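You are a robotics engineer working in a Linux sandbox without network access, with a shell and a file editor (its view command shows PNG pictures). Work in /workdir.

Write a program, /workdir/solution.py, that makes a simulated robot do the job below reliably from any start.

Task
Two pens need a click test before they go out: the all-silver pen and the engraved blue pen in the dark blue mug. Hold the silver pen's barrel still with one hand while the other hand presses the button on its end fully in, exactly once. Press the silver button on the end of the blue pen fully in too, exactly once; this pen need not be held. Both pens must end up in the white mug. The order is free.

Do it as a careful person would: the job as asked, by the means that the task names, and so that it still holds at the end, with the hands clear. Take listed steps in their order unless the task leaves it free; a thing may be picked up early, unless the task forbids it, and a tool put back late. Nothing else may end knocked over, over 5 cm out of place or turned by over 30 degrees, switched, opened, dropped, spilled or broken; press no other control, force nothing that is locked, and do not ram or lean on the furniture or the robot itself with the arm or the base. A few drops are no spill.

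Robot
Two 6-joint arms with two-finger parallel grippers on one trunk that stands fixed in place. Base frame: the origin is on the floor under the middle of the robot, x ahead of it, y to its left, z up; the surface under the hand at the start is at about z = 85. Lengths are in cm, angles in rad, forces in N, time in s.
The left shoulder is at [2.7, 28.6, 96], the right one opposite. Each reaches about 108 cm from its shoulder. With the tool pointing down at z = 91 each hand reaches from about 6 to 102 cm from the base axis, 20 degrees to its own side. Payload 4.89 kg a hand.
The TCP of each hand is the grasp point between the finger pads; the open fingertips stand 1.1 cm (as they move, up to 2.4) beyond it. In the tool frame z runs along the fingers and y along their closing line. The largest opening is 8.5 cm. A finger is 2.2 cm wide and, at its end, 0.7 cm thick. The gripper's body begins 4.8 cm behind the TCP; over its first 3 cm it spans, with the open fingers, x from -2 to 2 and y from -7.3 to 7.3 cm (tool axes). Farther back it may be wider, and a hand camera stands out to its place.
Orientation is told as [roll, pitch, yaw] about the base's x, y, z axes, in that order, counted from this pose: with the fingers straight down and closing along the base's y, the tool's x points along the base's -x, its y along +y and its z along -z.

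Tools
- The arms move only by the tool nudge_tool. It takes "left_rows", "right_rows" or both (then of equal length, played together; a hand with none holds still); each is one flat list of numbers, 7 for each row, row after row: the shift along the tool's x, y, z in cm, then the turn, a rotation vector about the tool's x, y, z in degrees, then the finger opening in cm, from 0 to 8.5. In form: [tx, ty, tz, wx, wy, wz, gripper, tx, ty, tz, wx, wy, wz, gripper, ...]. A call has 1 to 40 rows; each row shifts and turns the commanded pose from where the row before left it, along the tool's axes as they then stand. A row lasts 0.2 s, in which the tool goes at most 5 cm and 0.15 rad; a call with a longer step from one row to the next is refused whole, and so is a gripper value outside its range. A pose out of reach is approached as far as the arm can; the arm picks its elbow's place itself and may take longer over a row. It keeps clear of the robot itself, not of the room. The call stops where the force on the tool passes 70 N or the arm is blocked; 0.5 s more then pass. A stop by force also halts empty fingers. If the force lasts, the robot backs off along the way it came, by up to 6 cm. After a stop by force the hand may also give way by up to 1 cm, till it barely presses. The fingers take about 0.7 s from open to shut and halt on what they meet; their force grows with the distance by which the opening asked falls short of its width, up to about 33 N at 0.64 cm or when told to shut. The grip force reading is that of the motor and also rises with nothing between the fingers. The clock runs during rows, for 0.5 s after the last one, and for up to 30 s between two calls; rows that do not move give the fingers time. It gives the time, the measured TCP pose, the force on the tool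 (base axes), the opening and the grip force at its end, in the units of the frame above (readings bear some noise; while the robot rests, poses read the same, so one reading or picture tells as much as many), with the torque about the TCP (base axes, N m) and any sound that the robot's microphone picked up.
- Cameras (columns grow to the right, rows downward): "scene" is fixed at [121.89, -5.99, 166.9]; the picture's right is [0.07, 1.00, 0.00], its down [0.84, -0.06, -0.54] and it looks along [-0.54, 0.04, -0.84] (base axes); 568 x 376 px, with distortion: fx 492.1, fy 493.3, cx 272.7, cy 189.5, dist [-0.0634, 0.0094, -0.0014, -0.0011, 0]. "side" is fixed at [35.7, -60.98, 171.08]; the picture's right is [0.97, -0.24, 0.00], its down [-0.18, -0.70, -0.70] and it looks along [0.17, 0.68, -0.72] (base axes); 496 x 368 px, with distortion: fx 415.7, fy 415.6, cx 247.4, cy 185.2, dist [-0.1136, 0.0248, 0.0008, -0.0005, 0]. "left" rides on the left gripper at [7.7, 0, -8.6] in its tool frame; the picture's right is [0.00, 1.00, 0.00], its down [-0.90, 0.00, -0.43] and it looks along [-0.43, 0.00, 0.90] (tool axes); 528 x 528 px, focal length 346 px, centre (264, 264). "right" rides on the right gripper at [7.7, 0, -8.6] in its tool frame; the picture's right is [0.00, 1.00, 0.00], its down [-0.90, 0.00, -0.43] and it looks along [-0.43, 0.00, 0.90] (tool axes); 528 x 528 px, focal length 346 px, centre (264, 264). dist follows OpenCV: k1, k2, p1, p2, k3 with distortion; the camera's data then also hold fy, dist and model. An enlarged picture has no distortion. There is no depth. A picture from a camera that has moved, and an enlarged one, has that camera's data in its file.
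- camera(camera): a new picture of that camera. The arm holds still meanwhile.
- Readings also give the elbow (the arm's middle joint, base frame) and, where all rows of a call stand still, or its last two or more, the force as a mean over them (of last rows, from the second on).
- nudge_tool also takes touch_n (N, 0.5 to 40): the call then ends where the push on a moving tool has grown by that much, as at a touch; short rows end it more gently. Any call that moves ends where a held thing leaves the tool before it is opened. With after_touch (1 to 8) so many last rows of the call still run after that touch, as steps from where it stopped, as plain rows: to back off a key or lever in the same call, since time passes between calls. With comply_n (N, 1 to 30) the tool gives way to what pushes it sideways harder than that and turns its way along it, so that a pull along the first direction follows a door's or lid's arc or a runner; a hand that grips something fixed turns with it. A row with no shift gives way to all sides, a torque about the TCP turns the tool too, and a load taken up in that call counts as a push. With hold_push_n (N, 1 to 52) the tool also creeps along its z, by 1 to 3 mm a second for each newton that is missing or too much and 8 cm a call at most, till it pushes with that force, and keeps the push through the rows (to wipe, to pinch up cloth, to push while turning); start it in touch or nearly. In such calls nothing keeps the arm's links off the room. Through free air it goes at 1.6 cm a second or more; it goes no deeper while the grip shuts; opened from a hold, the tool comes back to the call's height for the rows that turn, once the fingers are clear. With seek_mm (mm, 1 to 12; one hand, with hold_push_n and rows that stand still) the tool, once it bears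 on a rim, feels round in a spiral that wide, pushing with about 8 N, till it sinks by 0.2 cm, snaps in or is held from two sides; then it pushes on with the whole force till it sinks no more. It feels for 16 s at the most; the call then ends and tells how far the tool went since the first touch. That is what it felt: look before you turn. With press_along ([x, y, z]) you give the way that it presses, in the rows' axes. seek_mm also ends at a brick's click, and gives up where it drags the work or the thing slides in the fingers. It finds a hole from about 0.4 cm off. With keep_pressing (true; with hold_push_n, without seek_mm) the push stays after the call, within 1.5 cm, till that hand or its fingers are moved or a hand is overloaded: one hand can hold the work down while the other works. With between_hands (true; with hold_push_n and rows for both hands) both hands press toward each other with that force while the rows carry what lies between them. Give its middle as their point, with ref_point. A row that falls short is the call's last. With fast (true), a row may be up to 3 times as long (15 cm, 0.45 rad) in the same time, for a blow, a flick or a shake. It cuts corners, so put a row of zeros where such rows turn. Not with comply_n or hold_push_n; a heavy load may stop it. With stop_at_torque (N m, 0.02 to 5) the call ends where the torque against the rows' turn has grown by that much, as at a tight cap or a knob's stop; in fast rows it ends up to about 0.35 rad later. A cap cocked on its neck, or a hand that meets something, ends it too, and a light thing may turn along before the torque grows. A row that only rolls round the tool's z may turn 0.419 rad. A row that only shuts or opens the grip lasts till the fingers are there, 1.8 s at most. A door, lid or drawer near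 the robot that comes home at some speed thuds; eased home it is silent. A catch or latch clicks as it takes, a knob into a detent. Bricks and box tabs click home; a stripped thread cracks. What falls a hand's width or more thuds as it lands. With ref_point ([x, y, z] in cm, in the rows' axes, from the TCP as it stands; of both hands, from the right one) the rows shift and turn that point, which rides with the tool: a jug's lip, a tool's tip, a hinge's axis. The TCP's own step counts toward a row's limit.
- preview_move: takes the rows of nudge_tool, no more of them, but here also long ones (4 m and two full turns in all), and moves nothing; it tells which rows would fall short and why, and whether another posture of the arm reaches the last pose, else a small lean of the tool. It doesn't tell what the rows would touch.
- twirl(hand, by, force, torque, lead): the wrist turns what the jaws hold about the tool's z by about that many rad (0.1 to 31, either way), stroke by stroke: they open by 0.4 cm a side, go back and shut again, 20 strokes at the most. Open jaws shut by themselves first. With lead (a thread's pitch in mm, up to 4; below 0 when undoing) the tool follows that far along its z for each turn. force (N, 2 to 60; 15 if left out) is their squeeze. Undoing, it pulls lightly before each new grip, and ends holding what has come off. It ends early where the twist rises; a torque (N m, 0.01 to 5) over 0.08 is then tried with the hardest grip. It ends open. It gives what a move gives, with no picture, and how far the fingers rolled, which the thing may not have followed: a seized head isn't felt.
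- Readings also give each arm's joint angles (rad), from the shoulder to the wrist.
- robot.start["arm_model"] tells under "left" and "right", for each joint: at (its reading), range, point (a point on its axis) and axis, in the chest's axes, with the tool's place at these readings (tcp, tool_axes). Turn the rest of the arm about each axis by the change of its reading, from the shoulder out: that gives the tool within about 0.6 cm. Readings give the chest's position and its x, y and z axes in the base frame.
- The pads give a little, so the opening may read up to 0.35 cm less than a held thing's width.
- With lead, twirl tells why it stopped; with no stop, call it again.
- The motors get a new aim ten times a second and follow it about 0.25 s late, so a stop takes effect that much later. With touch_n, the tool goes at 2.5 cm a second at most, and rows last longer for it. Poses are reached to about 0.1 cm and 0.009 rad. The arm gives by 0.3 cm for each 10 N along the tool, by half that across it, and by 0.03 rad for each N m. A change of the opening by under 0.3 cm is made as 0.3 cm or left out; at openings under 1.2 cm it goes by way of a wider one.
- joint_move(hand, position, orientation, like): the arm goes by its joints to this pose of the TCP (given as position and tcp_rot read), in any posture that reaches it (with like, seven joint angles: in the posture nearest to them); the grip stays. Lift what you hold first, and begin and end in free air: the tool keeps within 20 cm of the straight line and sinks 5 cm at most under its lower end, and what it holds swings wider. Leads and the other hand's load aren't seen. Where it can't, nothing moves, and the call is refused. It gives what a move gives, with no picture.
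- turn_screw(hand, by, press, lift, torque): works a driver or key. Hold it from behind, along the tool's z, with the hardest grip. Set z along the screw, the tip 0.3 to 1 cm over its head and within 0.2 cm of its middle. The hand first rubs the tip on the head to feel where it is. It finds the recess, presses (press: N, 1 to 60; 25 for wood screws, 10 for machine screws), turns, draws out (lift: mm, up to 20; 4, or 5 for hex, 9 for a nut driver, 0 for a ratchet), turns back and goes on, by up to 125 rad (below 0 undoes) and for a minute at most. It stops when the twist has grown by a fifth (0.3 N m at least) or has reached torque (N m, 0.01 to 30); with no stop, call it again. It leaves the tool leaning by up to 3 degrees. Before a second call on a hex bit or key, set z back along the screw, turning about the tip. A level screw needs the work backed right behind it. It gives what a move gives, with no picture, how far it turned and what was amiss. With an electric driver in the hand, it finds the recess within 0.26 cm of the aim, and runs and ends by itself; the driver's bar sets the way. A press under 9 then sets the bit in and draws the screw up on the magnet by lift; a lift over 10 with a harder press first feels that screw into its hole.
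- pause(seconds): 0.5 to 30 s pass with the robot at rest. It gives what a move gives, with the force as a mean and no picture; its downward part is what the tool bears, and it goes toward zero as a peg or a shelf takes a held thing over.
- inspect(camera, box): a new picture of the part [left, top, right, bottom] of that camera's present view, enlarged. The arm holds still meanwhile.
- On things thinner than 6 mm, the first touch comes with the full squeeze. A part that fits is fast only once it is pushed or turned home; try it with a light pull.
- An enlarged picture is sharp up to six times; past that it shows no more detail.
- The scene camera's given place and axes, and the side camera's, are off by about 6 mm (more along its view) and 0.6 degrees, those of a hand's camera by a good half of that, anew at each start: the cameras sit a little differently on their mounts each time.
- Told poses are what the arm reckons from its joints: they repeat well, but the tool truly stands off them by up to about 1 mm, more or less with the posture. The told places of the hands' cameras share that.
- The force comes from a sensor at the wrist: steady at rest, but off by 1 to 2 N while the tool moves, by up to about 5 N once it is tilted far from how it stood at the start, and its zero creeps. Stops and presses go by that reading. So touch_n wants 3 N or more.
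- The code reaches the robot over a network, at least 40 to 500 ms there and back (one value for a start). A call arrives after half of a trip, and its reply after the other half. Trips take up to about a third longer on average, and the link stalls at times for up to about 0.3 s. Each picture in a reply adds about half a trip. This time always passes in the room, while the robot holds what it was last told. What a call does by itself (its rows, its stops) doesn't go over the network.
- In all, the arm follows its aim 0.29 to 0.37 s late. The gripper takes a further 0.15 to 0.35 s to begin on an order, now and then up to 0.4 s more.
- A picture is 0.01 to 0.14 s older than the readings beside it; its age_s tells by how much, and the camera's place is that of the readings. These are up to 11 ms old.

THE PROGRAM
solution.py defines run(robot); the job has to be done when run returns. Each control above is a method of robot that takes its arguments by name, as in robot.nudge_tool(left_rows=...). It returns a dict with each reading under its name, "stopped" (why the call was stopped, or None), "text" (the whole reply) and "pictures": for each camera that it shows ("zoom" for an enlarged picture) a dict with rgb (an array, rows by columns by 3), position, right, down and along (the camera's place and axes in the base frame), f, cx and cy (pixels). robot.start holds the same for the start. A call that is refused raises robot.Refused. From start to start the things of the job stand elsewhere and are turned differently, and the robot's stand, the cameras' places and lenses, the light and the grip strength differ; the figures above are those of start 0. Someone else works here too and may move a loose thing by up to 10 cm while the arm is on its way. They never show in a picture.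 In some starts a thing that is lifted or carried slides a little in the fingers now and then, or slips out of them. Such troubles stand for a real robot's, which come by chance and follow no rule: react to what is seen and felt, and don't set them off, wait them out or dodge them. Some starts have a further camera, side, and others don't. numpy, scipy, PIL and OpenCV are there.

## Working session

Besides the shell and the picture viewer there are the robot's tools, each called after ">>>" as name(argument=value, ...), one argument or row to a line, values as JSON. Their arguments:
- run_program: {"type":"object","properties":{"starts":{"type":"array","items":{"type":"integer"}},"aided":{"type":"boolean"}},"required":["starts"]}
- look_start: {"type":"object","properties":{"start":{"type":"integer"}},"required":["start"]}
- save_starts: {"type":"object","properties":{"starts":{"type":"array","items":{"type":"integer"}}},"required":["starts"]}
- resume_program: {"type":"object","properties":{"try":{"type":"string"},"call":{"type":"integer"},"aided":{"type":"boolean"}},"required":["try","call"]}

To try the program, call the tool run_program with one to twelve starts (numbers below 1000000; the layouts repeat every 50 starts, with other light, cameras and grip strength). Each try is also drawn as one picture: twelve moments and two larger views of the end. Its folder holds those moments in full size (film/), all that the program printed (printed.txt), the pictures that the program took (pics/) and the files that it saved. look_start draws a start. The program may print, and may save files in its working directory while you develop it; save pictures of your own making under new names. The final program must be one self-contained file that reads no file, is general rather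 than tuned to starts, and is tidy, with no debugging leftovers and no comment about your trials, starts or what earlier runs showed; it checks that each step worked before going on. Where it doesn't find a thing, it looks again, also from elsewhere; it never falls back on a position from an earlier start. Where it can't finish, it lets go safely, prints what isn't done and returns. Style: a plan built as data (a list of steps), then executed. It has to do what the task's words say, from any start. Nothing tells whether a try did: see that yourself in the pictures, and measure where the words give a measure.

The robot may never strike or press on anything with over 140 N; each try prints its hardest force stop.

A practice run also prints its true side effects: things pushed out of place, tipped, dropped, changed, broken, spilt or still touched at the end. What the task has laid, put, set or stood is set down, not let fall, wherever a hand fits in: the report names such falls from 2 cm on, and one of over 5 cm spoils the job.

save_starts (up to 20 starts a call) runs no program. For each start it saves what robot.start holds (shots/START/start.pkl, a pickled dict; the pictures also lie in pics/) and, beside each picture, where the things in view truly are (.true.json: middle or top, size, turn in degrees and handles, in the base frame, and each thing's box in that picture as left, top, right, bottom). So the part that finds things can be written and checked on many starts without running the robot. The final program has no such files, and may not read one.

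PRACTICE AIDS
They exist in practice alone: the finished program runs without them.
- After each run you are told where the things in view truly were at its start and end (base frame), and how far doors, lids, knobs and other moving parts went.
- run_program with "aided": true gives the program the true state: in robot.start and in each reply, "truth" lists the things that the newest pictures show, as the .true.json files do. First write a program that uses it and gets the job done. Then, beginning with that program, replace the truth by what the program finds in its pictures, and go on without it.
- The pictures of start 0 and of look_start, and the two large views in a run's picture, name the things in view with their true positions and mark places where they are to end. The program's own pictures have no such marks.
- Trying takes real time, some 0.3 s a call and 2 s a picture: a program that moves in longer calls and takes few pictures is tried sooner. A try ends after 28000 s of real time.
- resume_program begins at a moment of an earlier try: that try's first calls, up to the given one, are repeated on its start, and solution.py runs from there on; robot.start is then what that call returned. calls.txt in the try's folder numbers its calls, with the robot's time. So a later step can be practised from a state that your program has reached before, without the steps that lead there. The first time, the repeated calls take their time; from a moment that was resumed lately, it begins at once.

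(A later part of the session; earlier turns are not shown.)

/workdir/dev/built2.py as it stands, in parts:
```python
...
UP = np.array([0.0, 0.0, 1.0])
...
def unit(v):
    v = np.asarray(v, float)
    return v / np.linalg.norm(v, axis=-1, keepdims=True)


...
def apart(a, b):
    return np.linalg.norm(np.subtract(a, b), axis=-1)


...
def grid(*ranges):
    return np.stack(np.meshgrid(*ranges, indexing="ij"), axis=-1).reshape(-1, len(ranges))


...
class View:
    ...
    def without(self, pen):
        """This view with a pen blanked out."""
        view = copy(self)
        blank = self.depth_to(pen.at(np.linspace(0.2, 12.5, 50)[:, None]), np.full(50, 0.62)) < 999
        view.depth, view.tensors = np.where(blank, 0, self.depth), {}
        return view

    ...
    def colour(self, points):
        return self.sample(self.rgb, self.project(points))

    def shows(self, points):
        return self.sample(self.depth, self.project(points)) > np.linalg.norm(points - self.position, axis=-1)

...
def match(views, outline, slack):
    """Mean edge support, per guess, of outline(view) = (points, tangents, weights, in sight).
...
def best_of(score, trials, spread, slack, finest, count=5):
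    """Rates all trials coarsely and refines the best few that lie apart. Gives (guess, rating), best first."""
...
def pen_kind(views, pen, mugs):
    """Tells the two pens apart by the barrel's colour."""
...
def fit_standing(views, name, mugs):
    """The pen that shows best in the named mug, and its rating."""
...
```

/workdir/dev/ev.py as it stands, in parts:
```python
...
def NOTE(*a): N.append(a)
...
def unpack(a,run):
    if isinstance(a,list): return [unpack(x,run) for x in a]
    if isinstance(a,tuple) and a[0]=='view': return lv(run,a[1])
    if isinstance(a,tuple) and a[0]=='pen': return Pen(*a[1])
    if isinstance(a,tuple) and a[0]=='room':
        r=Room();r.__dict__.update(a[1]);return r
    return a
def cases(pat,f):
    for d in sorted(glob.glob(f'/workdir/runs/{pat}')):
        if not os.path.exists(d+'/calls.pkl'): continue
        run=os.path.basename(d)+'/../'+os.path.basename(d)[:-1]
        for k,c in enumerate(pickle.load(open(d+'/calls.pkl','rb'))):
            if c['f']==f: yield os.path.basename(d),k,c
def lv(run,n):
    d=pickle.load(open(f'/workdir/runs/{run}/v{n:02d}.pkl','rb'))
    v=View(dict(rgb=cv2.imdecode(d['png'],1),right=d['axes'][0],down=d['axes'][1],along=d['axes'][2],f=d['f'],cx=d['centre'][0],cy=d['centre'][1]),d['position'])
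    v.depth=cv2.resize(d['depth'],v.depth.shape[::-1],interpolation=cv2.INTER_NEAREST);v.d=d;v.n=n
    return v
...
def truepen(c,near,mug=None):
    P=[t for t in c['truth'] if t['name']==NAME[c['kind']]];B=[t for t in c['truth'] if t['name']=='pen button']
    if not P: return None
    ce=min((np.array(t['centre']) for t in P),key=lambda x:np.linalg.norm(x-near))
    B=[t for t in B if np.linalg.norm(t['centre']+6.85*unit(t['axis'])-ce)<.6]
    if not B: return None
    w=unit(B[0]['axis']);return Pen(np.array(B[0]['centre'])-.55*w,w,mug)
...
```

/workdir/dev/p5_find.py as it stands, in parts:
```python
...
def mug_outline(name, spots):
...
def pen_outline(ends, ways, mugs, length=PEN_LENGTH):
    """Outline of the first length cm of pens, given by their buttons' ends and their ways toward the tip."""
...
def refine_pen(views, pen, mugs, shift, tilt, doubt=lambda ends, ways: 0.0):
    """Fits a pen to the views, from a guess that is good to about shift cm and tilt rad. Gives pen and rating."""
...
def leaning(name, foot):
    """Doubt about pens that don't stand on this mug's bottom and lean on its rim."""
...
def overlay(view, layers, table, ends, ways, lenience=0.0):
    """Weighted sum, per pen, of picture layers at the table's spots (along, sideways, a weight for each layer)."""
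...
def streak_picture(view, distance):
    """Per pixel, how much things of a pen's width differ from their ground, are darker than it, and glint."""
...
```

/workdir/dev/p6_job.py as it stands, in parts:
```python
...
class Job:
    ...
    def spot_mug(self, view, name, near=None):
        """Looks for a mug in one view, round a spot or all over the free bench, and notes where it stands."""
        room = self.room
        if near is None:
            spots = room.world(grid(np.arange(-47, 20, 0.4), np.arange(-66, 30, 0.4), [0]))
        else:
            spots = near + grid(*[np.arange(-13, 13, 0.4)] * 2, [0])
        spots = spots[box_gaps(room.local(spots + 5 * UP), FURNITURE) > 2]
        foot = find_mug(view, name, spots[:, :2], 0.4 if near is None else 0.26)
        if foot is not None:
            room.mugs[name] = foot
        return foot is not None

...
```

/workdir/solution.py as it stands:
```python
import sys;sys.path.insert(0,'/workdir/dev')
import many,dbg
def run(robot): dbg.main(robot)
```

>>> run_program(
  starts=[3024,3075,3126,3177,3228,3279,3330,3381,3432,3483,3534,3585],
  aided=true,
)

```text
start 3024: the program ran to its end; ended at 598 s after 250 calls; force stops 0; side effects: none; picture: runs/024_start3024/film.png
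truly, at the start (base frame, cm): blank ballpoint pen middle [78.7, -23.1, 85.7], turned 90.0 degrees; pen button middle [71.8, -23.1, 85.5], slid to -0.0 (shut 0.0, open 0.5); mug middle [44.4, -36.8, 89.7], turned -151.0 degrees; engraved ballpoint pen middle [90.1, -5.7, 91.1], turned 31.0 degrees; narrow hinged door middle [57.9, -59.9, 132.1], turned to 125.0 degrees (shut 0.0, open 127.0)
truly, at the end (base frame, cm): blank ballpoint pen middle [45.5, -34.7, 91.5], turned 58.0 degrees; pen button middle [46.7, -31.5, 97.4], slid to -0.0 (shut 0.0, open 0.5); mug middle [44.4, -36.8, 89.7], turned -151.0 degrees; pen button middle [47.6, -31.8, 96.7], slid to -0.0 (shut 0.0, open 0.5); engraved ballpoint pen middle [46.8, -35.8, 91.2], turned 85.0 degrees; narrow hinged door middle [57.9, -59.9, 132.1], turned to 125.0 degrees (shut 0.0, open 127.0)
truly, parts that move: pen button slides from 0 (shut) to 5 (open) mm: -0 at the start, -0 to 5 on the way, -0 at the end; narrow hinged door turns from 0 (shut) to 127 (open) degrees: 125 at the start, 125 to 125 on the way, 125 at the end; side hatch slides from 0 (shut) to 289 (open) mm: 289 at the start, 289 to 289 on the way, 289 at the end; start button slides from 0 (shut) to 5 (open) mm: -0 at the start, -0 to -0 on the way, -0 at the end
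clicks 2 cpu 95 ['Both pens stand in the white mug; 2 clicks were heard.']

start 3075: the program ran to its end; ended at 464 s after 209 calls; force stops 0; side effects: none; picture: runs/024_start3075/film.png
truly, at the start (base frame, cm): blank ballpoint pen middle [83.7, -23.1, 85.7], turned 90.0 degrees; mug middle [55.0, -23.9, 89.7], turned 122.0 degrees; engraved ballpoint pen middle [95.1, -5.7, 91.1], turned 31.0 degrees; narrow hinged door middle [62.9, -59.9, 132.1], turned to 125.0 degrees (shut 0.0, open 127.0); blank ballpoint pen middle [69.9, 25.4, 86.2], turned 90.0 degrees
truly, at the end (base frame, cm): blank ballpoint pen middle [54.7, -25.8, 91.2], turned -110.0 degrees; pen button middle [55.0, -29.7, 96.9], slid to -0.0 (shut 0.0, open 0.5); mug middle [55.0, -23.9, 89.7], turned 122.0 degrees; pen button middle [60.0, -23.6, 96.6], slid to -0.0 (shut 0.0, open 0.5); engraved ballpoint pen middle [56.5, -25.4, 90.9], turned 129.0 degrees; narrow hinged door middle [62.9, -59.9, 132.1], turned to 125.0 degrees (shut 0.0, open 127.0)
truly, parts that move: narrow hinged door turns from 0 (shut) to 127 (open) degrees: 125 at the start, 125 to 125 on the way, 125 at the end; side hatch slides from 0 (shut) to 289 (open) mm: 289 at the start, 289 to 289 on the way, 289 at the end; pen button slides from 0 (shut) to 5 (open) mm: -0 at the start, -0 to 5 on the way, -0 at the end; start button slides from 0 (shut) to 5 (open) mm: -0 at the start, -0 to -0 on the way, -0 at the end; reset button slides from 0 (shut) to 5 (open) mm: -0 at the start, -0 to -0 on the way, -0 at the end
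clicks 2 cpu 57 ['Both pens stand in the white mug; 2 clicks were heard.']

start 3126: the program ran to its end; ended at 565 s after 244 calls; force stops 0; side effects: none; picture: runs/024_start3126/film.png
truly, at the start (base frame, cm): blank ballpoint pen middle [88.7, -23.1, 85.7], turned 90.0 degrees; mug middle [44.4, -40.5, 89.7], turned 83.0 degrees; pen button middle [102.1, -8.4, 97.0], slid to -0.0 (shut 0.0, open 0.5); engraved ballpoint pen middle [100.1, -5.7, 91.1], turned 31.0 degrees; narrow hinged door middle [67.9, -59.9, 132.1], turned to 125.0 degrees (shut 0.0, open 127.0)
truly, at the end (base frame, cm): blank ballpoint pen middle [45.7, -42.7, 91.3], turned 67.0 degrees; pen button middle [47.5, -39.4, 97.0], slid to -0.0 (shut 0.0, open 0.5); mug middle [44.4, -40.5, 89.7], turned 83.0 degrees; pen button middle [46.7, -38.6, 96.6], slid to -0.0 (shut 0.0, open 0.5); engraved ballpoint pen middle [44.3, -41.8, 91.0], turned 145.0 degrees
truly, parts that move: pen button slides from 0 (shut) to 5 (open) mm: -0 at the start, -0 to 5 on the way, -0 at the end; narrow hinged door turns from 0 (shut) to 127 (open) degrees: 125 at the start, 125 to 125 on the way, 125 at the end; side hatch slides from 0 (shut) to 289 (open) mm: 289 at the start, 289 to 289 on the way, 289 at the end; start button slides from 0 (shut) to 5 (open) mm: -0 at the start, -0 to -0 on the way, -0 at the end; reset button slides from 0 (shut) to 5 (open) mm: -0 at the start, -0 to -0 on the way, -0 at the end
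clicks 2 cpu 73 ['Both pens stand in the white mug; 2 clicks were heard.']

start 3177: the program ran to its end; ended at 462 s after 208 calls; force stops 0; side effects: none; picture: runs/024_start3177/film.png
truly, at the start (base frame, cm): blank ballpoint pen middle [88.7, -13.2, 85.7], turned 90.0 degrees; mug middle [51.0, -15.7, 89.7], turned -47.0 degrees; engraved ballpoint pen middle [100.1, 4.3, 91.1], turned 31.0 degrees; narrow hinged door middle [67.9, -49.9, 132.1], turned to 125.0 degrees (shut 0.0, open 127.0)
truly, at the end (base frame, cm): blank ballpoint pen middle [49.5, -14.1, 91.0], turned -149.0 degrees; pen button middle [47.7, -10.6, 96.6], slid to -0.0 (shut 0.0, open 0.5); mug middle [51.0, -15.7, 89.7], turned -47.0 degrees; pen button middle [53.0, -11.3, 97.5], slid to -0.0 (shut 0.0, open 0.5); engraved ballpoint pen middle [50.6, -13.6, 91.5], turned 73.0 degrees; narrow hinged door middle [67.9, -49.9, 132.1], turned to 125.0 degrees (shut 0.0, open 127.0)
truly, parts that move: narrow hinged door turns from 0 (shut) to 127 (open) degrees: 125 at the start, 125 to 125 on the way, 125 at the end; side hatch slides from 0 (shut) to 289 (open) mm: 289 at the start, 289 to 289 on the way, 289 at the end; pen button slides from 0 (shut) to 5 (open) mm: -0 at the start, -0 to 5 on the way, -0 at the end; emergency stop slides from 0 (shut) to 8 (open) mm: 0 at the start, 0 to 0 on the way, 0 at the end; start button slides from 0 (shut) to 5 (open) mm: -0 at the start, -0 to -0 on the way, -0 at the end; reset button slides from 0 (shut) to 5 (open) mm: -0 at the start, -0 to -0 on the way, -0 at the end
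clicks 2 cpu 54 ['Both pens stand in the white mug; 2 clicks were heard.']

start 3228: the program ran to its end; ended at 508 s after 224 calls; force stops 0; side effects: none; picture: runs/024_start3228/film.png
truly, at the start (base frame, cm): blank ballpoint pen middle [83.7, -18.2, 85.7], turned 90.0 degrees; mug middle [54.0, -15.5, 89.7], turned -163.0 degrees; pen button middle [97.1, -3.5, 97.0], slid to -0.0 (shut 0.0, open 0.5); engraved ballpoint pen middle [95.1, -0.7, 91.1], turned 31.0 degrees; narrow hinged door middle [62.9, -54.9, 132.1], turned to 125.0 degrees (shut 0.0, open 127.0); blank ballpoint pen middle [69.9, 30.4, 86.2], turned 90.0 degrees
truly, at the end (base frame, cm): blank ballpoint pen middle [56.6, -15.5, 91.2], turned 6.0 degrees; pen button middle [59.5, -12.8, 96.8], slid to -0.0 (shut 0.0, open 0.5); mug middle [54.0, -15.5, 89.7], turned -162.0 degrees; pen button middle [59.0, -12.0, 96.6], slid to -0.0 (shut 0.0, open 0.5); engraved ballpoint pen middle [55.8, -14.7, 91.1], turned 79.0 degrees; narrow hinged door middle [62.9, -54.9, 132.1], turned to 125.0 degrees (shut 0.0, open 127.0)
truly, parts that move: pen button slides from 0 (shut) to 5 (open) mm: -0 at the start, -0 to 5 on the way, -0 at the end; narrow hinged door turns from 0 (shut) to 127 (open) degrees: 125 at the start, 125 to 125 on the way, 125 at the end; side hatch slides from 0 (shut) to 289 (open) mm: 289 at the start, 289 to 289 on the way, 289 at the end; start button slides from 0 (shut) to 5 (open) mm: -0 at the start, -0 to -0 on the way, -0 at the end
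clicks 2 cpu 56 ['Both pens stand in the white mug; 2 clicks were heard.']

start 3279: the program ran to its end; ended at 473 s after 206 calls; force stops 0; side effects: none; picture: runs/024_start3279/film.png
truly, at the start (base frame, cm): blank ballpoint pen middle [88.7, -13.2, 85.7], turned 90.0 degrees; mug middle [64.3, -14.8, 89.7], turned 118.0 degrees; engraved ballpoint pen middle [100.1, 4.3, 91.1], turned 31.0 degrees; narrow hinged door middle [67.9, -49.9, 132.1], turned to 125.0 degrees (shut 0.0, open 127.0)
truly, at the end (base frame, cm): blank ballpoint pen middle [66.0, -17.1, 91.2], turned -14.0 degrees; pen button middle [69.3, -15.0, 96.8], slid to -0.0 (shut 0.0, open 0.5); mug middle [64.2, -14.8, 89.7], turned 118.0 degrees; pen button middle [68.7, -14.0, 96.6], slid to -0.0 (shut 0.0, open 0.5); engraved ballpoint pen middle [65.2, -15.9, 91.0], turned 97.0 degrees; narrow hinged door middle [67.9, -49.9, 132.1], turned to 125.0 degrees (shut 0.0, open 127.0)
truly, parts that move: narrow hinged door turns from 0 (shut) to 127 (open) degrees: 125 at the start, 125 to 125 on the way, 125 at the end; side hatch slides from 0 (shut) to 289 (open) mm: 289 at the start, 289 to 289 on the way, 289 at the end; pen button slides from 0 (shut) to 5 (open) mm: -0 at the start, -0 to 5 on the way, -0 at the end; start button slides from 0 (shut) to 5 (open) mm: -0 at the start, -0 to -0 on the way, -0 at the end; pen case lid turns from 0 (shut) to 100 (open) degrees: -0 at the start, -0 to -0 on the way, -0 at the end
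clicks 2 cpu 52 ['put the silver pen in the white mug: the white mug is not to be seen', 'Both pens stand in the white mug; 2 clicks were heard.']

start 3330: the program ran to its end; ended at 520 s after 224 calls; force stops 0; side effects: none; picture: runs/024_start3330/film.png
truly, at the start (base frame, cm): blank ballpoint pen middle [83.7, -18.1, 85.7], turned 90.0 degrees; mug middle [53.2, -7.7, 89.7], turned -23.0 degrees; engraved ballpoint pen middle [95.1, -0.7, 91.1], turned 31.0 degrees; narrow hinged door middle [62.9, -54.9, 132.1], turned to 125.0 degrees (shut 0.0, open 127.0)
truly, at the end (base frame, cm): blank ballpoint pen middle [53.8, -6.7, 91.8], turned 47.0 degrees; pen button middle [54.7, -4.2, 98.1], slid to -0.0 (shut 0.0, open 0.5); mug middle [53.2, -7.7, 89.7], turned -23.0 degrees; pen button middle [54.2, -3.5, 96.6], slid to -0.0 (shut 0.0, open 0.5); engraved ballpoint pen middle [51.6, -6.5, 91.1], turned 108.0 degrees; narrow hinged door middle [62.9, -54.9, 132.1], turned to 125.0 degrees (shut 0.0, open 127.0)
truly, parts that move: narrow hinged door turns from 0 (shut) to 127 (open) degrees: 125 at the start, 125 to 125 on the way, 125 at the end; side hatch slides from 0 (shut) to 289 (open) mm: 289 at the start, 289 to 289 on the way, 289 at the end; pen button slides from 0 (shut) to 5 (open) mm: -0 at the start, -0 to 5 on the way, -0 at the end; emergency stop slides from 0 (shut) to 8 (open) mm: 0 at the start, 0 to 0 on the way, 0 at the end; start button slides from 0 (shut) to 5 (open) mm: -0 at the start, -0 to -0 on the way, -0 at the end
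clicks 2 cpu 59 ['Both pens stand in the white mug; 2 clicks were heard.']

start 3381: the program ran to its end; ended at 557 s after 223 calls; force stops 0; side effects: none; picture: runs/024_start3381/film.png
truly, at the start (base frame, cm): blank ballpoint pen middle [88.7, -18.1, 85.7], turned 90.0 degrees; mug middle [47.0, -34.6, 89.7], turned -53.0 degrees; pen button middle [102.1, -3.4, 97.0], slid to -0.0 (shut 0.0, open 0.5); engraved ballpoint pen middle [100.1, -0.7, 91.1], turned 31.0 degrees; narrow hinged door middle [67.9, -54.9, 132.1], turned to 125.0 degrees (shut 0.0, open 127.0)
truly, at the end (base frame, cm): blank ballpoint pen middle [45.5, -31.5, 91.6], turned 74.0 degrees; pen button middle [47.3, -29.1, 97.8], slid to -0.0 (shut 0.0, open 0.5); mug middle [47.0, -34.6, 89.7], turned -53.0 degrees; pen button middle [48.0, -29.4, 96.6], slid to -0.0 (shut 0.0, open 0.5); engraved ballpoint pen middle [46.3, -33.1, 91.1], turned 45.0 degrees; narrow hinged door middle [67.9, -54.9, 132.1], turned to 125.0 degrees (shut 0.0, open 127.0)
truly, parts that move: pen button slides from 0 (shut) to 5 (open) mm: -0 at the start, -0 to 5 on the way, -0 at the end; narrow hinged door turns from 0 (shut) to 127 (open) degrees: 125 at the start, 125 to 125 on the way, 125 at the end; side hatch slides from 0 (shut) to 289 (open) mm: 289 at the start, 289 to 289 on the way, 289 at the end; start button slides from 0 (shut) to 5 (open) mm: -0 at the start, -0 to -0 on the way, -0 at the end; reset button slides from 0 (shut) to 5 (open) mm: -0 at the start, -0 to -0 on the way, -0 at the end
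clicks 2 cpu 58 ['Both pens stand in the white mug; 2 clicks were heard.']

start 3432: the program ran to its end; ended at 450 s after 212 calls; force stops 0; side effects: none; picture: runs/024_start3432/film.png
truly, at the start (base frame, cm): blank ballpoint pen middle [83.7, -18.2, 85.7], turned 90.0 degrees; mug middle [41.4, -22.3, 89.7], turned 24.0 degrees; pen button middle [97.1, -3.5, 97.0], slid to -0.0 (shut 0.0, open 0.5); engraved ballpoint pen middle [95.1, -0.7, 91.1], turned 31.0 degrees; narrow hinged door middle [62.9, -54.9, 132.1], turned to 125.0 degrees (shut 0.0, open 127.0)
truly, at the end (base frame, cm): blank ballpoint pen middle [39.1, -22.0, 91.2], turned 69.0 degrees; pen button middle [41.8, -19.1, 96.8], slid to -0.0 (shut 0.0, open 0.5); mug middle [41.4, -22.3, 89.7], turned 24.0 degrees; pen button middle [42.6, -19.6, 96.6], slid to -0.0 (shut 0.0, open 0.5); engraved ballpoint pen middle [40.5, -22.9, 91.0], turned 150.0 degrees; narrow hinged door middle [62.9, -54.9, 132.1], turned to 125.0 degrees (shut 0.0, open 127.0)
truly, parts that move: pen button slides from 0 (shut) to 5 (open) mm: -0 at the start, -0 to 5 on the way, -0 at the end; narrow hinged door turns from 0 (shut) to 127 (open) degrees: 125 at the start, 125 to 125 on the way, 125 at the end; side hatch slides from 0 (shut) to 289 (open) mm: 289 at the start, 289 to 289 on the way, 289 at the end; emergency stop slides from 0 (shut) to 8 (open) mm: 0 at the start, 0 to 0 on the way, 0 at the end; start button slides from 0 (shut) to 5 (open) mm: -0 at the start, -0 to -0 on the way, -0 at the end
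clicks 2 cpu 59 ['Both pens stand in the white mug; 2 clicks were heard.']

start 3483: the program ran to its end; ended at 509 s after 224 calls; force stops 0; side effects: none; picture: runs/024_start3483/film.png
truly, at the start (base frame, cm): blank ballpoint pen middle [78.7, -13.2, 85.7], turned 90.0 degrees; pen button middle [71.8, -13.1, 85.5], slid to -0.0 (shut 0.0, open 0.5); mug middle [45.3, -9.8, 89.7], turned -8.0 degrees; pen button middle [92.1, 1.5, 97.0], slid to -0.0 (shut 0.0, open 0.5); engraved ballpoint pen middle [90.1, 4.3, 91.1], turned 31.0 degrees; narrow hinged door middle [57.9, -49.9, 132.1], turned to 125.0 degrees (shut 0.0, open 127.0); side hatch middle [89.9, 19.3, 133.6], slid to 28.9 (shut 0.0, open 28.9); blank ballpoint pen middle [64.9, 35.4, 86.2], turned 90.0 degrees; blank ballpoint pen middle [64.9, 38.5, 86.2], turned -90.0 degrees; pen tray middle [65.5, 40.0, 85.5], turned -90.0 degrees; blank ballpoint pen middle [64.9, 41.4, 86.2], turned 90.0 degrees
truly, at the end (base frame, cm): blank ballpoint pen middle [43.2, -8.7, 91.1], turned 116.0 degrees; pen button middle [45.8, -5.7, 96.8], slid to -0.0 (shut 0.0, open 0.5); mug middle [45.3, -9.8, 89.7], turned -8.0 degrees; pen button middle [46.6, -6.3, 96.6], slid to -0.0 (shut 0.0, open 0.5); engraved ballpoint pen middle [44.2, -9.7, 91.1], turned 58.0 degrees; narrow hinged door middle [57.9, -49.9, 132.1], turned to 125.0 degrees (shut 0.0, open 127.0)
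truly, parts that move: pen button slides from 0 (shut) to 5 (open) mm: -0 at the start, -0 to 5 on the way, -0 at the end; narrow hinged door turns from 0 (shut) to 127 (open) degrees: 125 at the start, 125 to 125 on the way, 125 at the end; side hatch slides from 0 (shut) to 289 (open) mm: 289 at the start, 289 to 289 on the way, 289 at the end; start button slides from 0 (shut) to 5 (open) mm: -0 at the start, -0 to -0 on the way, -0 at the end
clicks 2 cpu 58 ['Both pens stand in the white mug; 2 clicks were heard.']

start 3534: the program ran to its end; ended at 446 s after 192 calls; force stops 0; side effects: none; picture: runs/024_start3534/film.png
truly, at the start (base frame, cm): blank ballpoint pen middle [83.7, -13.2, 85.7], turned 90.0 degrees; pen button middle [76.8, -13.1, 85.5], slid to -0.0 (shut 0.0, open 0.5); mug middle [51.9, -0.2, 89.7], turned 118.0 degrees; pen button middle [97.1, 1.5, 97.0], slid to -0.0 (shut 0.0, open 0.5); engraved ballpoint pen middle [95.1, 4.3, 91.1], turned 31.0 degrees; narrow hinged door middle [62.9, -49.9, 132.1], turned to 125.0 degrees (shut 0.0, open 127.0); blank ballpoint pen middle [69.9, 35.4, 86.2], turned 90.0 degrees; blank ballpoint pen middle [69.9, 38.5, 86.2], turned -90.0 degrees; pen tray middle [70.5, 40.0, 85.5], turned -90.0 degrees; blank ballpoint pen middle [69.9, 41.4, 86.2], turned 90.0 degrees
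truly, at the end (base frame, cm): blank ballpoint pen middle [54.1, -2.1, 91.3], turned 53.0 degrees; pen button middle [55.7, 1.4, 97.0], slid to -0.0 (shut 0.0, open 0.5); mug middle [51.9, -0.2, 89.7], turned 118.0 degrees; pen button middle [54.9, 2.0, 96.6], slid to -0.0 (shut 0.0, open 0.5); engraved ballpoint pen middle [52.8, -1.2, 90.9], turned 165.0 degrees; narrow hinged door middle [62.9, -49.9, 132.1], turned to 125.0 degrees (shut 0.0, open 127.0)
truly, parts that move: pen button slides from 0 (shut) to 5 (open) mm: -0 at the start, -0 to 5 on the way, -0 at the end; narrow hinged door turns from 0 (shut) to 127 (open) degrees: 125 at the start, 125 to 125 on the way, 125 at the end; side hatch slides from 0 (shut) to 289 (open) mm: 289 at the start, 289 to 289 on the way, 289 at the end; emergency stop slides from 0 (shut) to 8 (open) mm: 0 at the start, 0 to 0 on the way, 0 at the end; start button slides from 0 (shut) to 5 (open) mm: -0 at the start, -0 to -0 on the way, -0 at the end
clicks 2 cpu 53 ['Both pens stand in the white mug; 2 clicks were heard.']

start 3585: the program ran to its end; ended at 670 s after 250 calls; force stops 0; side effects: none; picture: runs/024_start3585/film.png
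truly, at the start (base frame, cm): blank ballpoint pen middle [88.7, -18.1, 85.7], turned 90.0 degrees; mug middle [51.5, -23.1, 89.7], turned 78.0 degrees; engraved ballpoint pen middle [100.1, -0.7, 91.1], turned 31.0 degrees; narrow hinged door middle [67.9, -54.9, 132.1], turned to 125.0 degrees (shut 0.0, open 127.0)
truly, at the end (base frame, cm): blank ballpoint pen middle [53.1, -25.2, 91.8], turned 49.0 degrees; pen button middle [55.0, -23.3, 98.1], slid to -0.0 (shut 0.0, open 0.5); mug middle [51.5, -23.1, 89.7], turned 78.0 degrees; pen button middle [54.6, -22.1, 96.6], slid to -0.0 (shut 0.0, open 0.5); engraved ballpoint pen middle [51.4, -24.6, 91.0], turned 114.0 degrees; narrow hinged door middle [67.9, -54.9, 132.1], turned to 125.0 degrees (shut 0.0, open 127.0)
truly, parts that move: narrow hinged door turns from 0 (shut) to 127 (open) degrees: 125 at the start, 125 to 125 on the way, 125 at the end; side hatch slides from 0 (shut) to 289 (open) mm: 289 at the start, 289 to 289 on the way, 289 at the end; pen button slides from 0 (shut) to 5 (open) mm: -0 at the start, -0 to 5 on the way, -0 at the end; start button slides from 0 (shut) to 5 (open) mm: -0 at the start, -0 to -0 on the way, -0 at the end; reset button slides from 0 (shut) to 5 (open) mm: -0 at the start, -0 to -0 on the way, -0 at the end
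clicks 2 cpu 82 ['put the silver pen in the white mug: the silver pen is not to be seen in the white mug', 'Both pens stand in the white mug; 2 clicks were heard.']
```

```bash
cd /workdir/dev; cp built2.py ../solution.py; cat > t16.py <<'E'
exec(open('ev.py').read())
from multiprocessing import Pool
import sys
SETS=sys.argv[1:]
def truths(c):
    out={}
    for k in c['a'][1]:
        out[k]=truepen(dict(c,kind=k),c['a'][3]['white']+6*UP)
    return out
def one(a):
    run,k,c=a
    views,kinds,name,mugs=unpack(c['a'],run)
    T=truths(c)
    o=f"{run[9:]} {len(kinds)}"
    for s in SETS:
        vs=[views['ABCDEF'.index(x)] for x in s];o+=' |'
        for i in range(len(kinds)+1):
            pen,r=fit_standing(vs,name,mugs)
            kd=pen_kind(vs,pen,mugs)
            t=T.get(kd);ok=t is not None and apart(t.end,pen.end)<0.6 and apart(t.way,pen.way)<0.12
            anyok=any(t is not None and apart(t.end,pen.end)<0.6 for t in T.values())
            o+=f" {str(kd)[0].upper() if ok else str(kd)[0].lower()}{r*100:.0f}{'' if ok or not anyok else '*'}"
            vs=[v.without(pen) for v in vs]
    return o
with Pool(2) as p:
    for l in p.imap(one,list(cases('024*','many'))): print(l,flush=True)
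E
grep -n "TROUBLE" -B12 ../runs/024_start3279/log.txt | cut -c1-190 | head -60; time python t16.py DE AB AC ABC
```

```text
315-   VIEW 39 left [45.86, 35.63, 123.71] [0.26, 0.01, -0.97] f 346
316-mug white [70.52, 20.52] 0.139 [159.0500030517578, 140.5500030517578, 150.0800018310547] 129.000
317-mug white [45.4, 22.32] 0.108 [171.66000366210938, 160.39999389648438, 173.33999633789062] 129.000
318-mug white [61.66, 22.8] 0.106 [199.7899932861328, 172.61000061035156, 176.22000122070312] 129.000
319-mug white [53.61, 21.68] 0.064 [205.97999572753906, 179.0399932861328, 183.63999938964844] 129.000
320-   l t 450.1 [35.87, 24.05, 119.96] F [0.5, 0.1, 0.5] op 8.51 0.0  
321-   r t 454.6 [75.45, -4.61, 111.76] F [0.9, -0.4, 0.6] op 8.51 0.1  
322-   VIEW 40 right [68.31, -10.91, 118.68] [0.64, 0.3, -0.71] f 346
323-mug white [101.31, 5.72] 0.522 [12.229999542236328, 8.210000038146973, 22.6200008392334] 121.000
324-mug white [101.31, 5.72] 0.522 [12.399999618530273, 8.350000381469727, 22.6200008392334] 121.000
325-mug white [96.31, 19.79] 0.176 [75.05999755859375, 62.59000015258789, 74.33999633789062] 121.000
326-mug white [101.18, -2.33] 0.107 [208.6699981689453, 181.5500030517578, 189.35000610351562] 121.000
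327:   TROUBLE 1 ('the white mug is not to be seen',)
3024 1 | B37 s22* | B29 n22 | B44 n23 | B30 s22
3024 2 | S32 B37 s24 | S34 B43 n18* | S37 B41 n23* | S33 B38 n17*
3075 1 | B49 s15 | B47 n23* | B36 s26 | B37 s17
3126 1 | B45 s20 | B31 s17 | B43 s26 | B37 s12
3126 2 | b24 s35 s31 | S30 B21 n27* | S43 s33 B35 | S31 B33 s19
3177 2 | B50 S38 n21* | B43 S25 s20 | B35 S33 s21 | B35 S26 n21
3228 1 | B40 s17 | B47 n19* | B36 s29 | B38 n18*
3228 2 | B40 S47 S32 | B44 s37* s26 | B36 s33 S26 | B36 s29* S25
3330 1 | B46 s21* | B44 s17 | B36 s19 | B34 s19*
3330 2 | B50 S30 s27 | B45 S40 s23 | S41 B40 s27 | S38 B39 s18
3381 2 | S37 B33 n24 | S35 B37 s22 | S35 B42 s22 | S24 s25 B35
3432 1 | B38 s15* | B41 n18* | B46 s21 | B33 n14*
3483 1 | B41 s18 | B47 s23 | B36 s22 | B40 n16*
3483 2 | S41 B41 n27* | B36 S28 n25 | B35 S28 s19 | B26 S25 n20*
3585 1 | B36 n27* | B39 s19* | B34 s31 | B32 n19
3585 2 | B38 s28 s26 | B43 s34 s25 | S40 B35 s31 | B35 S34 n18
real	4m11.715s
user	7m53.844s
sys	0m1.786s
```

```bash
cd /workdir/dev; grep -n "VIEW\|^mug white\|TROUBLE\|standing\|stays" ../runs/024_start3279/log.txt | cut -c1-150 | sed -n '40,140p' | awk '!/^[0-9]*:mug/ || c++<1 {print} /VIEW/{c=0}'
```

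```text
176:   VIEW 26 right [76.42, -12.97, 103.33] [0.43, 0.0, -0.9] f 612
211:   VIEW 27 left [44.01, -8.98, 118.26] [0.71, 0.41, -0.57] f 518
213:   VIEW 28 left [44.0, -8.98, 118.26] [0.71, 0.41, -0.57] f 518
214:   VIEW 29 right [58.77, 4.8, 117.85] [0.06, -0.08, -1.0] f 822
260:   VIEW 30 left [48.56, 3.98, 121.16] [0.53, -0.62, -0.58] f 638
262:   VIEW 31 left [48.56, 3.99, 121.17] [0.53, -0.62, -0.58] f 638
263:   VIEW 32 right [61.29, -19.46, 121.99] [0.56, 0.47, -0.68] f 822
267:   VIEW 33 left [48.56, 3.99, 121.17] [0.53, -0.62, -0.58] f 346
268:mug white [64.9, -16.34] 0.505 [194.16000366210938, 180.3699951171875, 185.13999938964844] 104.000
274:   VIEW 34 left [61.25, 4.64, 111.11] [0.13, -0.69, -0.71] f 346
275:mug white [65.08, -16.23] 0.432 [114.98999786376953, 104.70999908447266, 108.4000015258789] 106.000
277:stays 0.213
286:   VIEW 35 left [63.5, -14.86, 118.4] [0.07, -0.06, -1.0] f 346
287:mug white [65.15, -16.52] 0.245 [136.41000366210938, 123.6500015258789, 126.61000061035156] 117.000
294:   VIEW 36 right [46.25, -10.27, 121.68] [0.26, -0.0, -0.97] f 346
295:mug white [65.14, -16.36] 0.390 [220.32000732421875, 199.24000549316406, 202.47999572753906] 143.000
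301:   VIEW 37 left [46.39, 13.7, 121.78] [0.26, 0.0, -0.97] f 346
302:mug white [60.69, -10.33] 0.179 [115.7699966430664, 107.76000213623047, 120.0] 133.000
308:   VIEW 38 right [46.28, -34.25, 121.78] [0.26, -0.0, -0.97] f 346
309:mug white [65.13, -16.29] 0.350 [192.1699981689453, 173.8300018310547, 176.0800018310547] 106.000
315:   VIEW 39 left [45.86, 35.63, 123.71] [0.26, 0.01, -0.97] f 346
316:mug white [70.52, 20.52] 0.139 [159.0500030517578, 140.5500030517578, 150.0800018310547] 129.000
322:   VIEW 40 right [68.31, -10.91, 118.68] [0.64, 0.3, -0.71] f 346
323:mug white [101.31, 5.72] 0.522 [12.229999542236328, 8.210000038146973, 22.6200008392334] 121.000
327:   TROUBLE 1 ('the white mug is not to be seen',)
331:   VIEW 41 right [51.5, -13.88, 113.92] [0.57, -0.1, -0.81] f 346
332:mug white [65.08, -16.45] 0.337 [193.74000549316406, 175.42999267578125, 175.72000122070312] 114.000
333:   VIEW 42 right [51.5, -13.88, 113.92] [0.57, -0.1, -0.81] f 844
335:   VIEW 43 right [52.54, -28.87, 105.98] [0.59, 0.6, -0.54] f 346
336:mug white [65.08, -16.37] 0.286 [207.67999267578125, 184.33999633789062, 185.0399932861328] 122.000
337:   VIEW 44 right [52.54, -28.87, 105.98] [0.59, 0.6, -0.54] f 748
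339:standing white Pen([69.16, -13.83, 97.0],[-0.538, -0.252, -0.804],white) 0.406
341:standing white Pen([69.69, -14.03, 96.74],[-0.55, -0.289, -0.783],white) 0.306
```

```bash
cd /workdir/dev; cat > t17.py <<'E'
import re,glob,numpy as np,ast
for name in('white','blue'):
    T=[];F=[]
    for f in sorted(glob.glob('/workdir/runs/0[12]*/log.txt')):
        if int(f.split('/')[3][:3])<14: continue
        rows=[];v=''
        for l in open(f):
            if 'VIEW' in l: v=l.split()[1]
            m=re.match(r'mug (\w+) (\[.*?\]) (\S+) (\[.*?\]) (\S+)',l)
            if m and m[1]==name: rows.append((np.array(ast.literal_eval(m[2])),float(m[3]),np.array(ast.literal_eval(m[4])),float(m[5]),v))
        if not rows: continue
        ok=[r for r in rows if (r[2][:2].mean()>.9*r[3] and r[2][2]<1.35*r[2][0])==(name=='white')]
        if not ok: continue
        c=np.median([r[0] for r in ok if r[1]>.3],axis=0)
        for r in ok:
            (T if np.linalg.norm(r[0]-c)<2 else F).append((r[1],f.split('/')[3],r[4],r[0].tolist(),c.round(1).tolist()))
        for r in rows:
            if np.linalg.norm(r[0]-c)<.6 and not any(r is o for o in ok): print('colour miss',name,f.split('/')[3],r[4],r[1],r[2].round(),r[3])
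    print(name,len(T),len(F),np.percentile([t[0] for t in T],[0,1,5,25,50]).round(2))
    for t in sorted(T)[:8]: print(' T',t)
    for t in sorted(F)[-10:]: print(' F',t)
E
python t17.py
```

```text
colour miss white 014_start5 18 0.211 [66. 61. 67.] 90.0
colour miss white 022_start14 36 0.346 [81. 71. 74.] 94.0
colour miss white 022_start14 36 0.344 [80. 69. 73.] 94.0
colour miss white 024_start3024 44 0.347 [84. 73. 73.] 99.0
colour miss white 024_start3228 18 0.401 [95. 89. 91.] 110.0
colour miss white 024_start3279 19 0.251 [105.  96. 105.] 118.0
white 793 203 [0.17 0.29 0.35 0.44 0.5 ]
 T (0.168, '024_start3381', '19', [45.7, -32.73], [45.9, -33.2])
 T (0.189, '024_start3075', '45', [55.65, -25.24], [56.0, -25.4])
 T (0.21, '024_start3177', '19', [49.54, -13.97], [49.8, -14.4])
 T (0.241, '022_start19', '35', [41.31, -18.77], [40.8, -18.6])
 T (0.245, '024_start3279', '35', [65.15, -16.52], [65.1, -16.3])
 T (0.255, '022_start19', '35', [40.06, -18.13], [40.8, -18.6])
 T (0.264, '022_start19', '41', [39.95, -18.17], [40.8, -18.6])
 T (0.274, '024_start3483', '49', [43.82, -9.84], [43.5, -9.5])
 F (0.246, '017_start22', '2', [53.45, -3.17], [56.1, -9.9])
 F (0.249, '014_start6', '2', [100.34, 6.78], [45.7, -17.9])
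 F (0.256, '020_start1153', '2', [96.42, -11.9], [62.2, -11.4])
 F (0.264, '024_start3126', '2', [75.65, -7.74], [44.0, -42.4])
 F (0.268, '018_start28', '3', [53.09, -5.43], [55.7, -15.1])
 F (0.28, '024_start3126', '2', [97.94, -12.42], [44.0, -42.4])
 F (0.281, '024_start3126', '2', [97.94, -12.42], [44.0, -42.4])
 F (0.284, '019_start37', '2', [98.82, -2.65], [61.4, -21.4])
 F (0.284, '019_start37', '2', [98.83, -2.65], [61.4, -21.4])
 F (0.288, '017_start21', '2', [96.91, 7.22], [46.6, -26.2])
blue 429 0 [0.27 0.32 0.34 0.4  0.46]
 T (0.269, '018_start32', '11', [95.04, 0.04], [94.9, -0.1])
 T (0.281, '020_start1051', '12', [84.99, 10.21], [84.9, 10.0])
 T (0.293, '020_start1459', '6', [100.39, -4.7], [100.0, -4.8])
 T (0.305, '014_start5', '11', [95.05, 0.22], [95.0, 0.2])
 T (0.316, '015_start15', '6', [95.11, -4.9], [94.8, -4.9])
 T (0.321, '014_start8', '11', [95.23, 5.33], [94.9, 5.1])
 T (0.322, '018_start28', '12', [94.92, -0.06], [95.0, -0.1])
 T (0.322, '020_start1153', '12', [99.99, -4.64], [99.8, -5.0])
```

```bash
cd /workdir/dev; cat > t18.py <<'E'
import re,glob,numpy as np,ast
W=[];B=[];F=[]
for f in sorted(glob.glob('/workdir/runs/0[12]*/log.txt')):
    if int(f.split('/')[3][:3])<14: continue
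    rows=[];v=''
    for l in open(f):
        if 'VIEW' in l: v=l.split()[1]
        m=re.match(r'mug (\w+) (\[.*?\]) (\S+) (\[.*?\]) (\S+)',l)
        if m: rows.append((np.array(ast.literal_eval(m[2])),float(m[3]),np.array(ast.literal_eval(m[4])),float(m[5]),v,m[1]))
    w=[r[0] for r in rows if r[5]=='white' and r[1]>.35 and r[0][0]<72];b=[r[0] for r in rows if r[5]=='blue' and r[1]>.3 and r[0][0]>78]
    if not w or not b: continue
    w=np.median(w,0);b=np.median(b,0)
    for r in rows:
        e=(round(r[2][:2].mean()/r[3],2),round(r[2][2]/(r[2][0]+1e-3),2),r[1],f.split('/')[3],r[4],r[5])
        dw,db=np.linalg.norm(r[0]-w),np.linalg.norm(r[0]-b)
        if dw<.6: W.append(e)
        elif db<.8: B.append(e)
        elif dw>3 and db>3: F.append(e+(r[0].tolist(),))
print('white',len(W));[print(e) for e in sorted(W)[:8]];print(np.percentile([e[1] for e in W],[0,50,99,100]))
print('blue',len(B));[print(e) for e in sorted(B)[-14:]];print(np.percentile([e[1] for e in B],[0,1,5,50,100]))
print('false');[print(e) for e in sorted(F,key=lambda e:e[2])[-12:]]
E
python t18.py | sed 's/np.float64//g'
```

```text
white 795
((0.7), (1.01), 0.211, '014_start5', '18', 'white')
((0.79), (0.87), 0.347, '024_start3024', '44', 'white')
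((0.79), (0.91), 0.344, '022_start14', '36', 'white')
((0.81), (0.91), 0.346, '022_start14', '36', 'white')
((0.84), (0.95), 0.401, '024_start3228', '18', 'white')
((0.85), (0.99), 0.251, '024_start3279', '19', 'white')
((0.95), (0.85), 0.392, '024_start3126', '47', 'white')
((0.96), (0.9), 0.329, '024_start3177', '35', 'white')
[0.79 0.91 1.11 1.15]
blue 430
((0.62), (1.11), 0.429, '015_start16', '3', 'blue')
((0.62), (1.11), 0.474, '021_start17', '3', 'blue')
((0.62), (1.35), 0.369, '019_start37', '6', 'blue')
((0.63), (1.16), 0.454, '024_start3432', '3', 'blue')
((0.64), (1.04), 0.447, '018_start31', '3', 'blue')
((0.66), (1.0), 0.469, '015_start17', '3', 'blue')
((0.66), (1.08), 0.444, '021_start16', '3', 'blue')
((0.68), (1.16), 0.465, '024_start3585', '4', 'blue')
((0.69), (1.14), 0.502, '014_start4', '3', 'blue')
((0.69), (1.15), 0.438, '017_start24', '3', 'blue')
((0.71), (0.99), 0.341, '018_start31', '6', 'blue')
((0.72), (1.21), 0.456, '020_start1408', '3', 'blue')
((0.74), (1.01), 0.454, '024_start3483', '3', 'blue')
((0.87), (0.99), 0.446, '018_start30', '4', 'blue')
[0.94   1.0129 1.11   1.65   3.76  ]
false
((0.84), (0.95), 0.253, '017_start24', '2', 'white', [88.91, -12.6])
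((0.83), (0.98), 0.253, '022_start2', '2', 'white', [83.74, 6.38])
((0.78), (0.94), 0.253, '024_start3075', '2', 'white', [100.01, 16.89])
((1.35), (1.01), 0.256, '020_start1153', '2', 'white', [96.42, -11.9])
((1.16), (0.9), 0.264, '024_start3126', '2', 'white', [75.65, -7.74])
((1.02), (0.9), 0.268, '018_start28', '3', 'white', [53.09, -5.43])
((0.54), (0.86), 0.28, '019_start39', '2', 'white', [43.06, -22.44])
((1.38), (0.9), 0.28, '024_start3126', '2', 'white', [97.94, -12.42])
((1.38), (0.9), 0.281, '024_start3126', '2', 'white', [97.94, -12.42])
((1.11), (1.12), 0.284, '019_start37', '2', 'white', [98.83, -2.65])
((1.11), (1.12), 0.284, '019_start37', '2', 'white', [98.82, -2.65])
((1.45), (0.91), 0.288, '017_start21', '2', 'white', [96.91, 7.22])
```

```bash
cd /workdir/dev; cat > t19.py <<'E'
exec(open('ev.py').read())
import re,ast
R={'white':[],'blue':[],'false':[]}
for f in sorted(glob.glob('/workdir/runs/0[12]*/log.txt')):
    run=f.split('/')[3]
    if int(run[:3])<14: continue
    rows=[];v=0
    for l in open(f):
        if 'VIEW' in l: v=int(l.split()[1])
        m=re.match(r'mug (\w+) (\[.*?\]) (\S+) (\[.*?\]) (\S+)',l)
        if m: rows.append((np.array(ast.literal_eval(m[2])),float(m[3]),float(m[5]),v,m[1]))
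    w=[r[0] for r in rows if r[4]=='white' and r[1]>.35 and r[0][0]<72];b=[r[0] for r in rows if r[4]=='blue' and r[1]>.3 and r[0][0]>78]
    if not w or not b: continue
    w=np.median(w,0);b=np.median(b,0);cache={}
    for spot,rating,med,v,name in rows:
        if rating<.24: continue
        view=None
        for n in (v,v-1):
            if n<1: continue
            if n not in cache: cache[n]=lv(run,n)
            if abs(np.median(cache[n].rgb)-med)<1.1: view=cache[n];break
        if view is None: continue
        P=mug_outline(name,spot[None])(view)[0][0];o=[]
        for d in (1,1.5,2.5):
            ring=P[20:40]-d*UP;s=view.shows(ring)
            o.append(round(float(np.median(view.colour(ring[s])[:,:2])/med),2) if s.any() else -1)
        dw,db=np.linalg.norm(spot-w),np.linalg.norm(spot-b)
        k='white' if dw<.6 else 'blue' if db<.8 else 'false' if min(dw,db)>3 else None
        if k: R[k].append((o[1],o,rating,run,v,name))
print(len(R['white']),len(R['blue']))
for e in sorted(R['white'])[:8]: print('W',e)
for e in sorted(R['blue'])[-8:]: print('B',e)
for e in sorted(R['false'],key=lambda e:e[2])[-12:]: print('F',e)
E
time python t19.py; sed -n '/^def find_mug/,/^def refine_mug/p' p5_find.py
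```

```text
791 430
W (-1, [-1, -1, -1], 0.619, '024_start3585', 3, 'white')
W (0.62, [0.63, 0.62, 0.58], 0.245, '024_start3279', 35, 'white')
W (0.62, [0.63, 0.62, 0.65], 0.513, '020_start1255', 33, 'white')
W (0.62, [0.81, 0.62, 0.92], 0.47, '024_start3534', 18, 'white')
W (0.63, [0.63, 0.63, 0.58], 0.336, '024_start3075', 19, 'white')
W (0.67, [0.69, 0.67, 0.59], 0.577, '020_start1255', 19, 'white')
W (0.68, [0.85, 0.68, 0.96], 0.401, '024_start3534', 34, 'white')
W (0.69, [0.85, 0.69, 0.6], 0.251, '024_start3279', 19, 'white')
B (0.24, [0.11, 0.24, 0.23], 0.463, '021_start18', 3, 'blue')
B (0.24, [0.14, 0.24, 0.27], 0.322, '020_start1153', 12, 'blue')
B (0.24, [0.16, 0.24, 0.13], 0.43, '022_start2', 6, 'blue')
B (0.24, [0.17, 0.24, 0.18], 0.393, '021_start14', 17, 'blue')
B (0.24, [0.18, 0.24, 0.24], 0.384, '022_start13', 11, 'blue')
B (0.24, [0.22, 0.24, 0.25], 0.41, '024_start3483', 11, 'blue')
B (0.24, [0.29, 0.24, 0.23], 0.384, '020_start1051', 7, 'blue')
B (0.25, [0.2, 0.25, 0.19], 0.38, '018_start27', 11, 'blue')
F (0.97, [0.93, 0.97, 1.11], 0.253, '014_start2', 2, 'white')
F (1.04, [1.09, 1.04, 0.9], 0.253, '017_start24', 2, 'white')
F (0.97, [0.93, 0.97, 1.11], 0.253, '022_start2', 2, 'white')
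F (0.8, [0.78, 0.8, 0.76], 0.253, '024_start3075', 2, 'white')
F (1.39, [1.42, 1.39, 1.29], 0.256, '020_start1153', 2, 'white')
F (1.14, [1.09, 1.14, 1.16], 0.264, '024_start3126', 2, 'white')
F (0.71, [0.65, 0.71, 0.8], 0.28, '019_start39', 2, 'white')
F (1.31, [1.4, 1.31, 1.27], 0.28, '024_start3126', 2, 'white')
F (1.31, [1.4, 1.31, 1.27], 0.281, '024_start3126', 2, 'white')
F (1.16, [1.17, 1.16, 0.99], 0.284, '019_start37', 2, 'white')
F (1.16, [1.17, 1.16, 0.99], 0.284, '019_start37', 2, 'white')
F (1.45, [1.47, 1.45, 1.27], 0.288, '017_start21', 2, 'white')
def find_mug(view, name, spots, least):
    """The foot of the named mug, looked for at these spots (x, y), or None."""
    height = MUGS[name].height
    spots = spots[view.shows(np.column_stack([spots, np.full(len(spots), BENCH + height)]))]
    if not len(spots):
        return None
    for spot, rating in best_of(lambda trials, slack: match([view], mug_outline(name, trials), slack),
                                spots, [0.4, 0.4], 0.3, 0.07, 4):
        points = mug_outline(name, spot[None])(view)[0][0]
        rim = (points[:20] + points[20:40]) / 2
        colour = np.median(view.colour(rim[view.shows(rim)]), axis=0) if view.shows(rim).any() else np.zeros(3)
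        pale = colour[:2].mean() > 0.9 * np.median(view.rgb) and colour[2] < 1.35 * colour[0]
        NOTE("mug", name, spot, rating, colour, np.median(view.rgb))
        if rating > least and pale == (name == "white"):
            return np.array([*spot, BENCH])
    return None


def refine_mug(views, name, foot):
real	0m13.671s
user	0m12.294s
sys	0m1.846s
```

```bash
cd /workdir/dev; python - <<'E'
p='p5_find.py'; s=open(p).read()
old=s[s.index("        points = mug_outline(name, spot[None])(view)[0][0]\n"):s.index("        if rating > least and pale")]
new='''        wall = mug_outline(name, spot[None])(view)[0][0, 20:40] - 1.5 * UP
        colours = view.colour(wall)[view.shows(wall), :2]
        pale = colours.size and np.median(colours) > 0.42 * np.median(view.rgb)
        NOTE("mug", name, spot, rating, pale)
'''
s=s.replace(old,new); open(p,'w').write(s)
E
sed -i 's/0.4 if near is None else 0.26/0.34 if near is None else 0.26/' p6_job.py
cat > t20.py <<'E'
exec(open('ev.py').read())
from multiprocessing import Pool
import sys
SETS=sys.argv[2:];W=float(sys.argv[1])
CHROME=np.array([(s,side,0.1) for s in (0.2,0.5,0.8,1.1,1.4) for side in (-0.13,0.13)])
def fit_standing(views, name, mugs):
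    inner, height = MUGS[name][1:3]
    glints=[streak_picture(v,apart(v.position,mugs[name]+height*UP))[...,2].copy() for v in views]
    def dull(ends,ways):
        return W*np.maximum(0.45-np.min([overlay(v,g,CHROME,ends,ways,0.85) for v,g in zip(views,glints)],axis=0),0)
    def poses(trials):
        tips = mugs[name] + np.column_stack([trials[:, :2], np.full(len(trials), MUGS[name].bottom)])
        rims = mugs[name] + height * UP + (inner - 0.56 + trials[:, 3:]) * np.column_stack(
            [np.cos(trials[:, 2]), np.sin(trials[:, 2]), np.zeros(len(trials))])
        return tips + PEN_LENGTH * unit(rims - tips), unit(tips - rims)
    def score(trials, slack):
        return (match(views, pen_outline(*poses(trials), mugs, 8), slack)-dull(*poses(trials))
                - np.maximum(np.hypot(*trials.T[:2]) - inner, 0) - 0.1 * trials[:, 3] ** 2)
    trials = grid(*[np.arange(-3.3, 3.4, 0.6)] * 2, np.arange(0, 2 * np.pi, 0.05), (-0.35, 0, 0.35))
    fits = []
    L=leaning(name,mugs[name])
    for guess, _ in best_of(score, trials[np.hypot(*trials.T[:2]) < inner], [0.5, 0.5, 0.05, 0.15], 0.17, 0.1, 7):
        ends, ways = poses(guess[None])
        fits.append(refine_pen(views, Pen(ends[0], ways[0], name), mugs, 0.2, 0.04, lambda e,w:L(e,w)+dull(e,w)))
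    p,r=max(fits, key=lambda pair: pair[1])
    return p,r,[overlay(v,g,CHROME,p.end[None],p.way[None],.85)[0] for v,g in zip(views,glints)]
def truths(c):
    return {k:truepen(dict(c,kind=k),c['a'][3]['white']+6*UP) for k in c['a'][1]}
def one(a):
    run,k,c=a
    views,kinds,name,mugs=unpack(c['a'],run)
    T=truths(c)
    o=f"{run[9:]} {len(kinds)}"
    for s in SETS:
        vs=[views['ABCDEF'.index(x)] for x in s];o+=' |'
        for i in range(len(kinds)+1):
            pen,r,g=fit_standing(vs,name,mugs)
            kd=pen_kind(vs,pen,mugs)
            t=T.get(kd);ok=t is not None and apart(t.end,pen.end)<0.6 and apart(t.way,pen.way)<0.12
            anyok=any(t is not None and apart(t.end,pen.end)<0.6 for t in T.values())
            o+=f" {str(kd)[0].upper() if ok else str(kd)[0].lower()}{r*100:.0f}{'' if ok or not anyok else '*'}({min(g)*100:.0f})"
            vs=[v.without(pen) for v in vs]
    return o
with Pool(2) as p:
    for l in p.imap(one,list(cases('024*','many'))): print(l,flush=True)
E
time python t20.py 0 DE AC
```

```text
3024 1 | B37(56) s22*(0) | B44(55) n23(0)
3024 2 | S32(53) B37(23) s24(52) | S37(51) B41(0) n23*(0)
3075 1 | B49(51) s15(7) | B36(52) s26(8)
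3126 1 | B45(48) s20(0) | B43(54) s26(7)
3126 2 | b24(34) s35(0) s31(28) | S43(50) s33(9) B35(51)
3177 2 | B50(57) S38(45) n21*(0) | B35(44) S33(44) s21(12)
3228 1 | B40(54) s17(0) | B36(46) s29(5)
3228 2 | B40(55) S47(51) S32(0) | B36(50) s33(0) S26(0)
3330 1 | B46(56) s21*(0) | B36(55) s19(17)
3330 2 | B50(55) S30(53) s27(0) | S41(52) B40(59) s27(0)
3381 2 | S37(55) B33(0) n24(0) | S35(54) B42(0) s22(0)
3432 1 | B38(48) s15*(0) | B46(56) s21(0)
3483 1 | B41(54) s18(7) | B36(46) s22(11)
3483 2 | S41(52) B41(45) n27*(0) | B35(41) S28(0) s19(0)
3585 1 | B36(52) n27*(0) | B34(53) s31(5)
3585 2 | B38(48) s28(0) s26(8) | S40(50) B35(57) s31(7)
real	2m7.211s
user	3m59.787s
sys	0m1.164s
```

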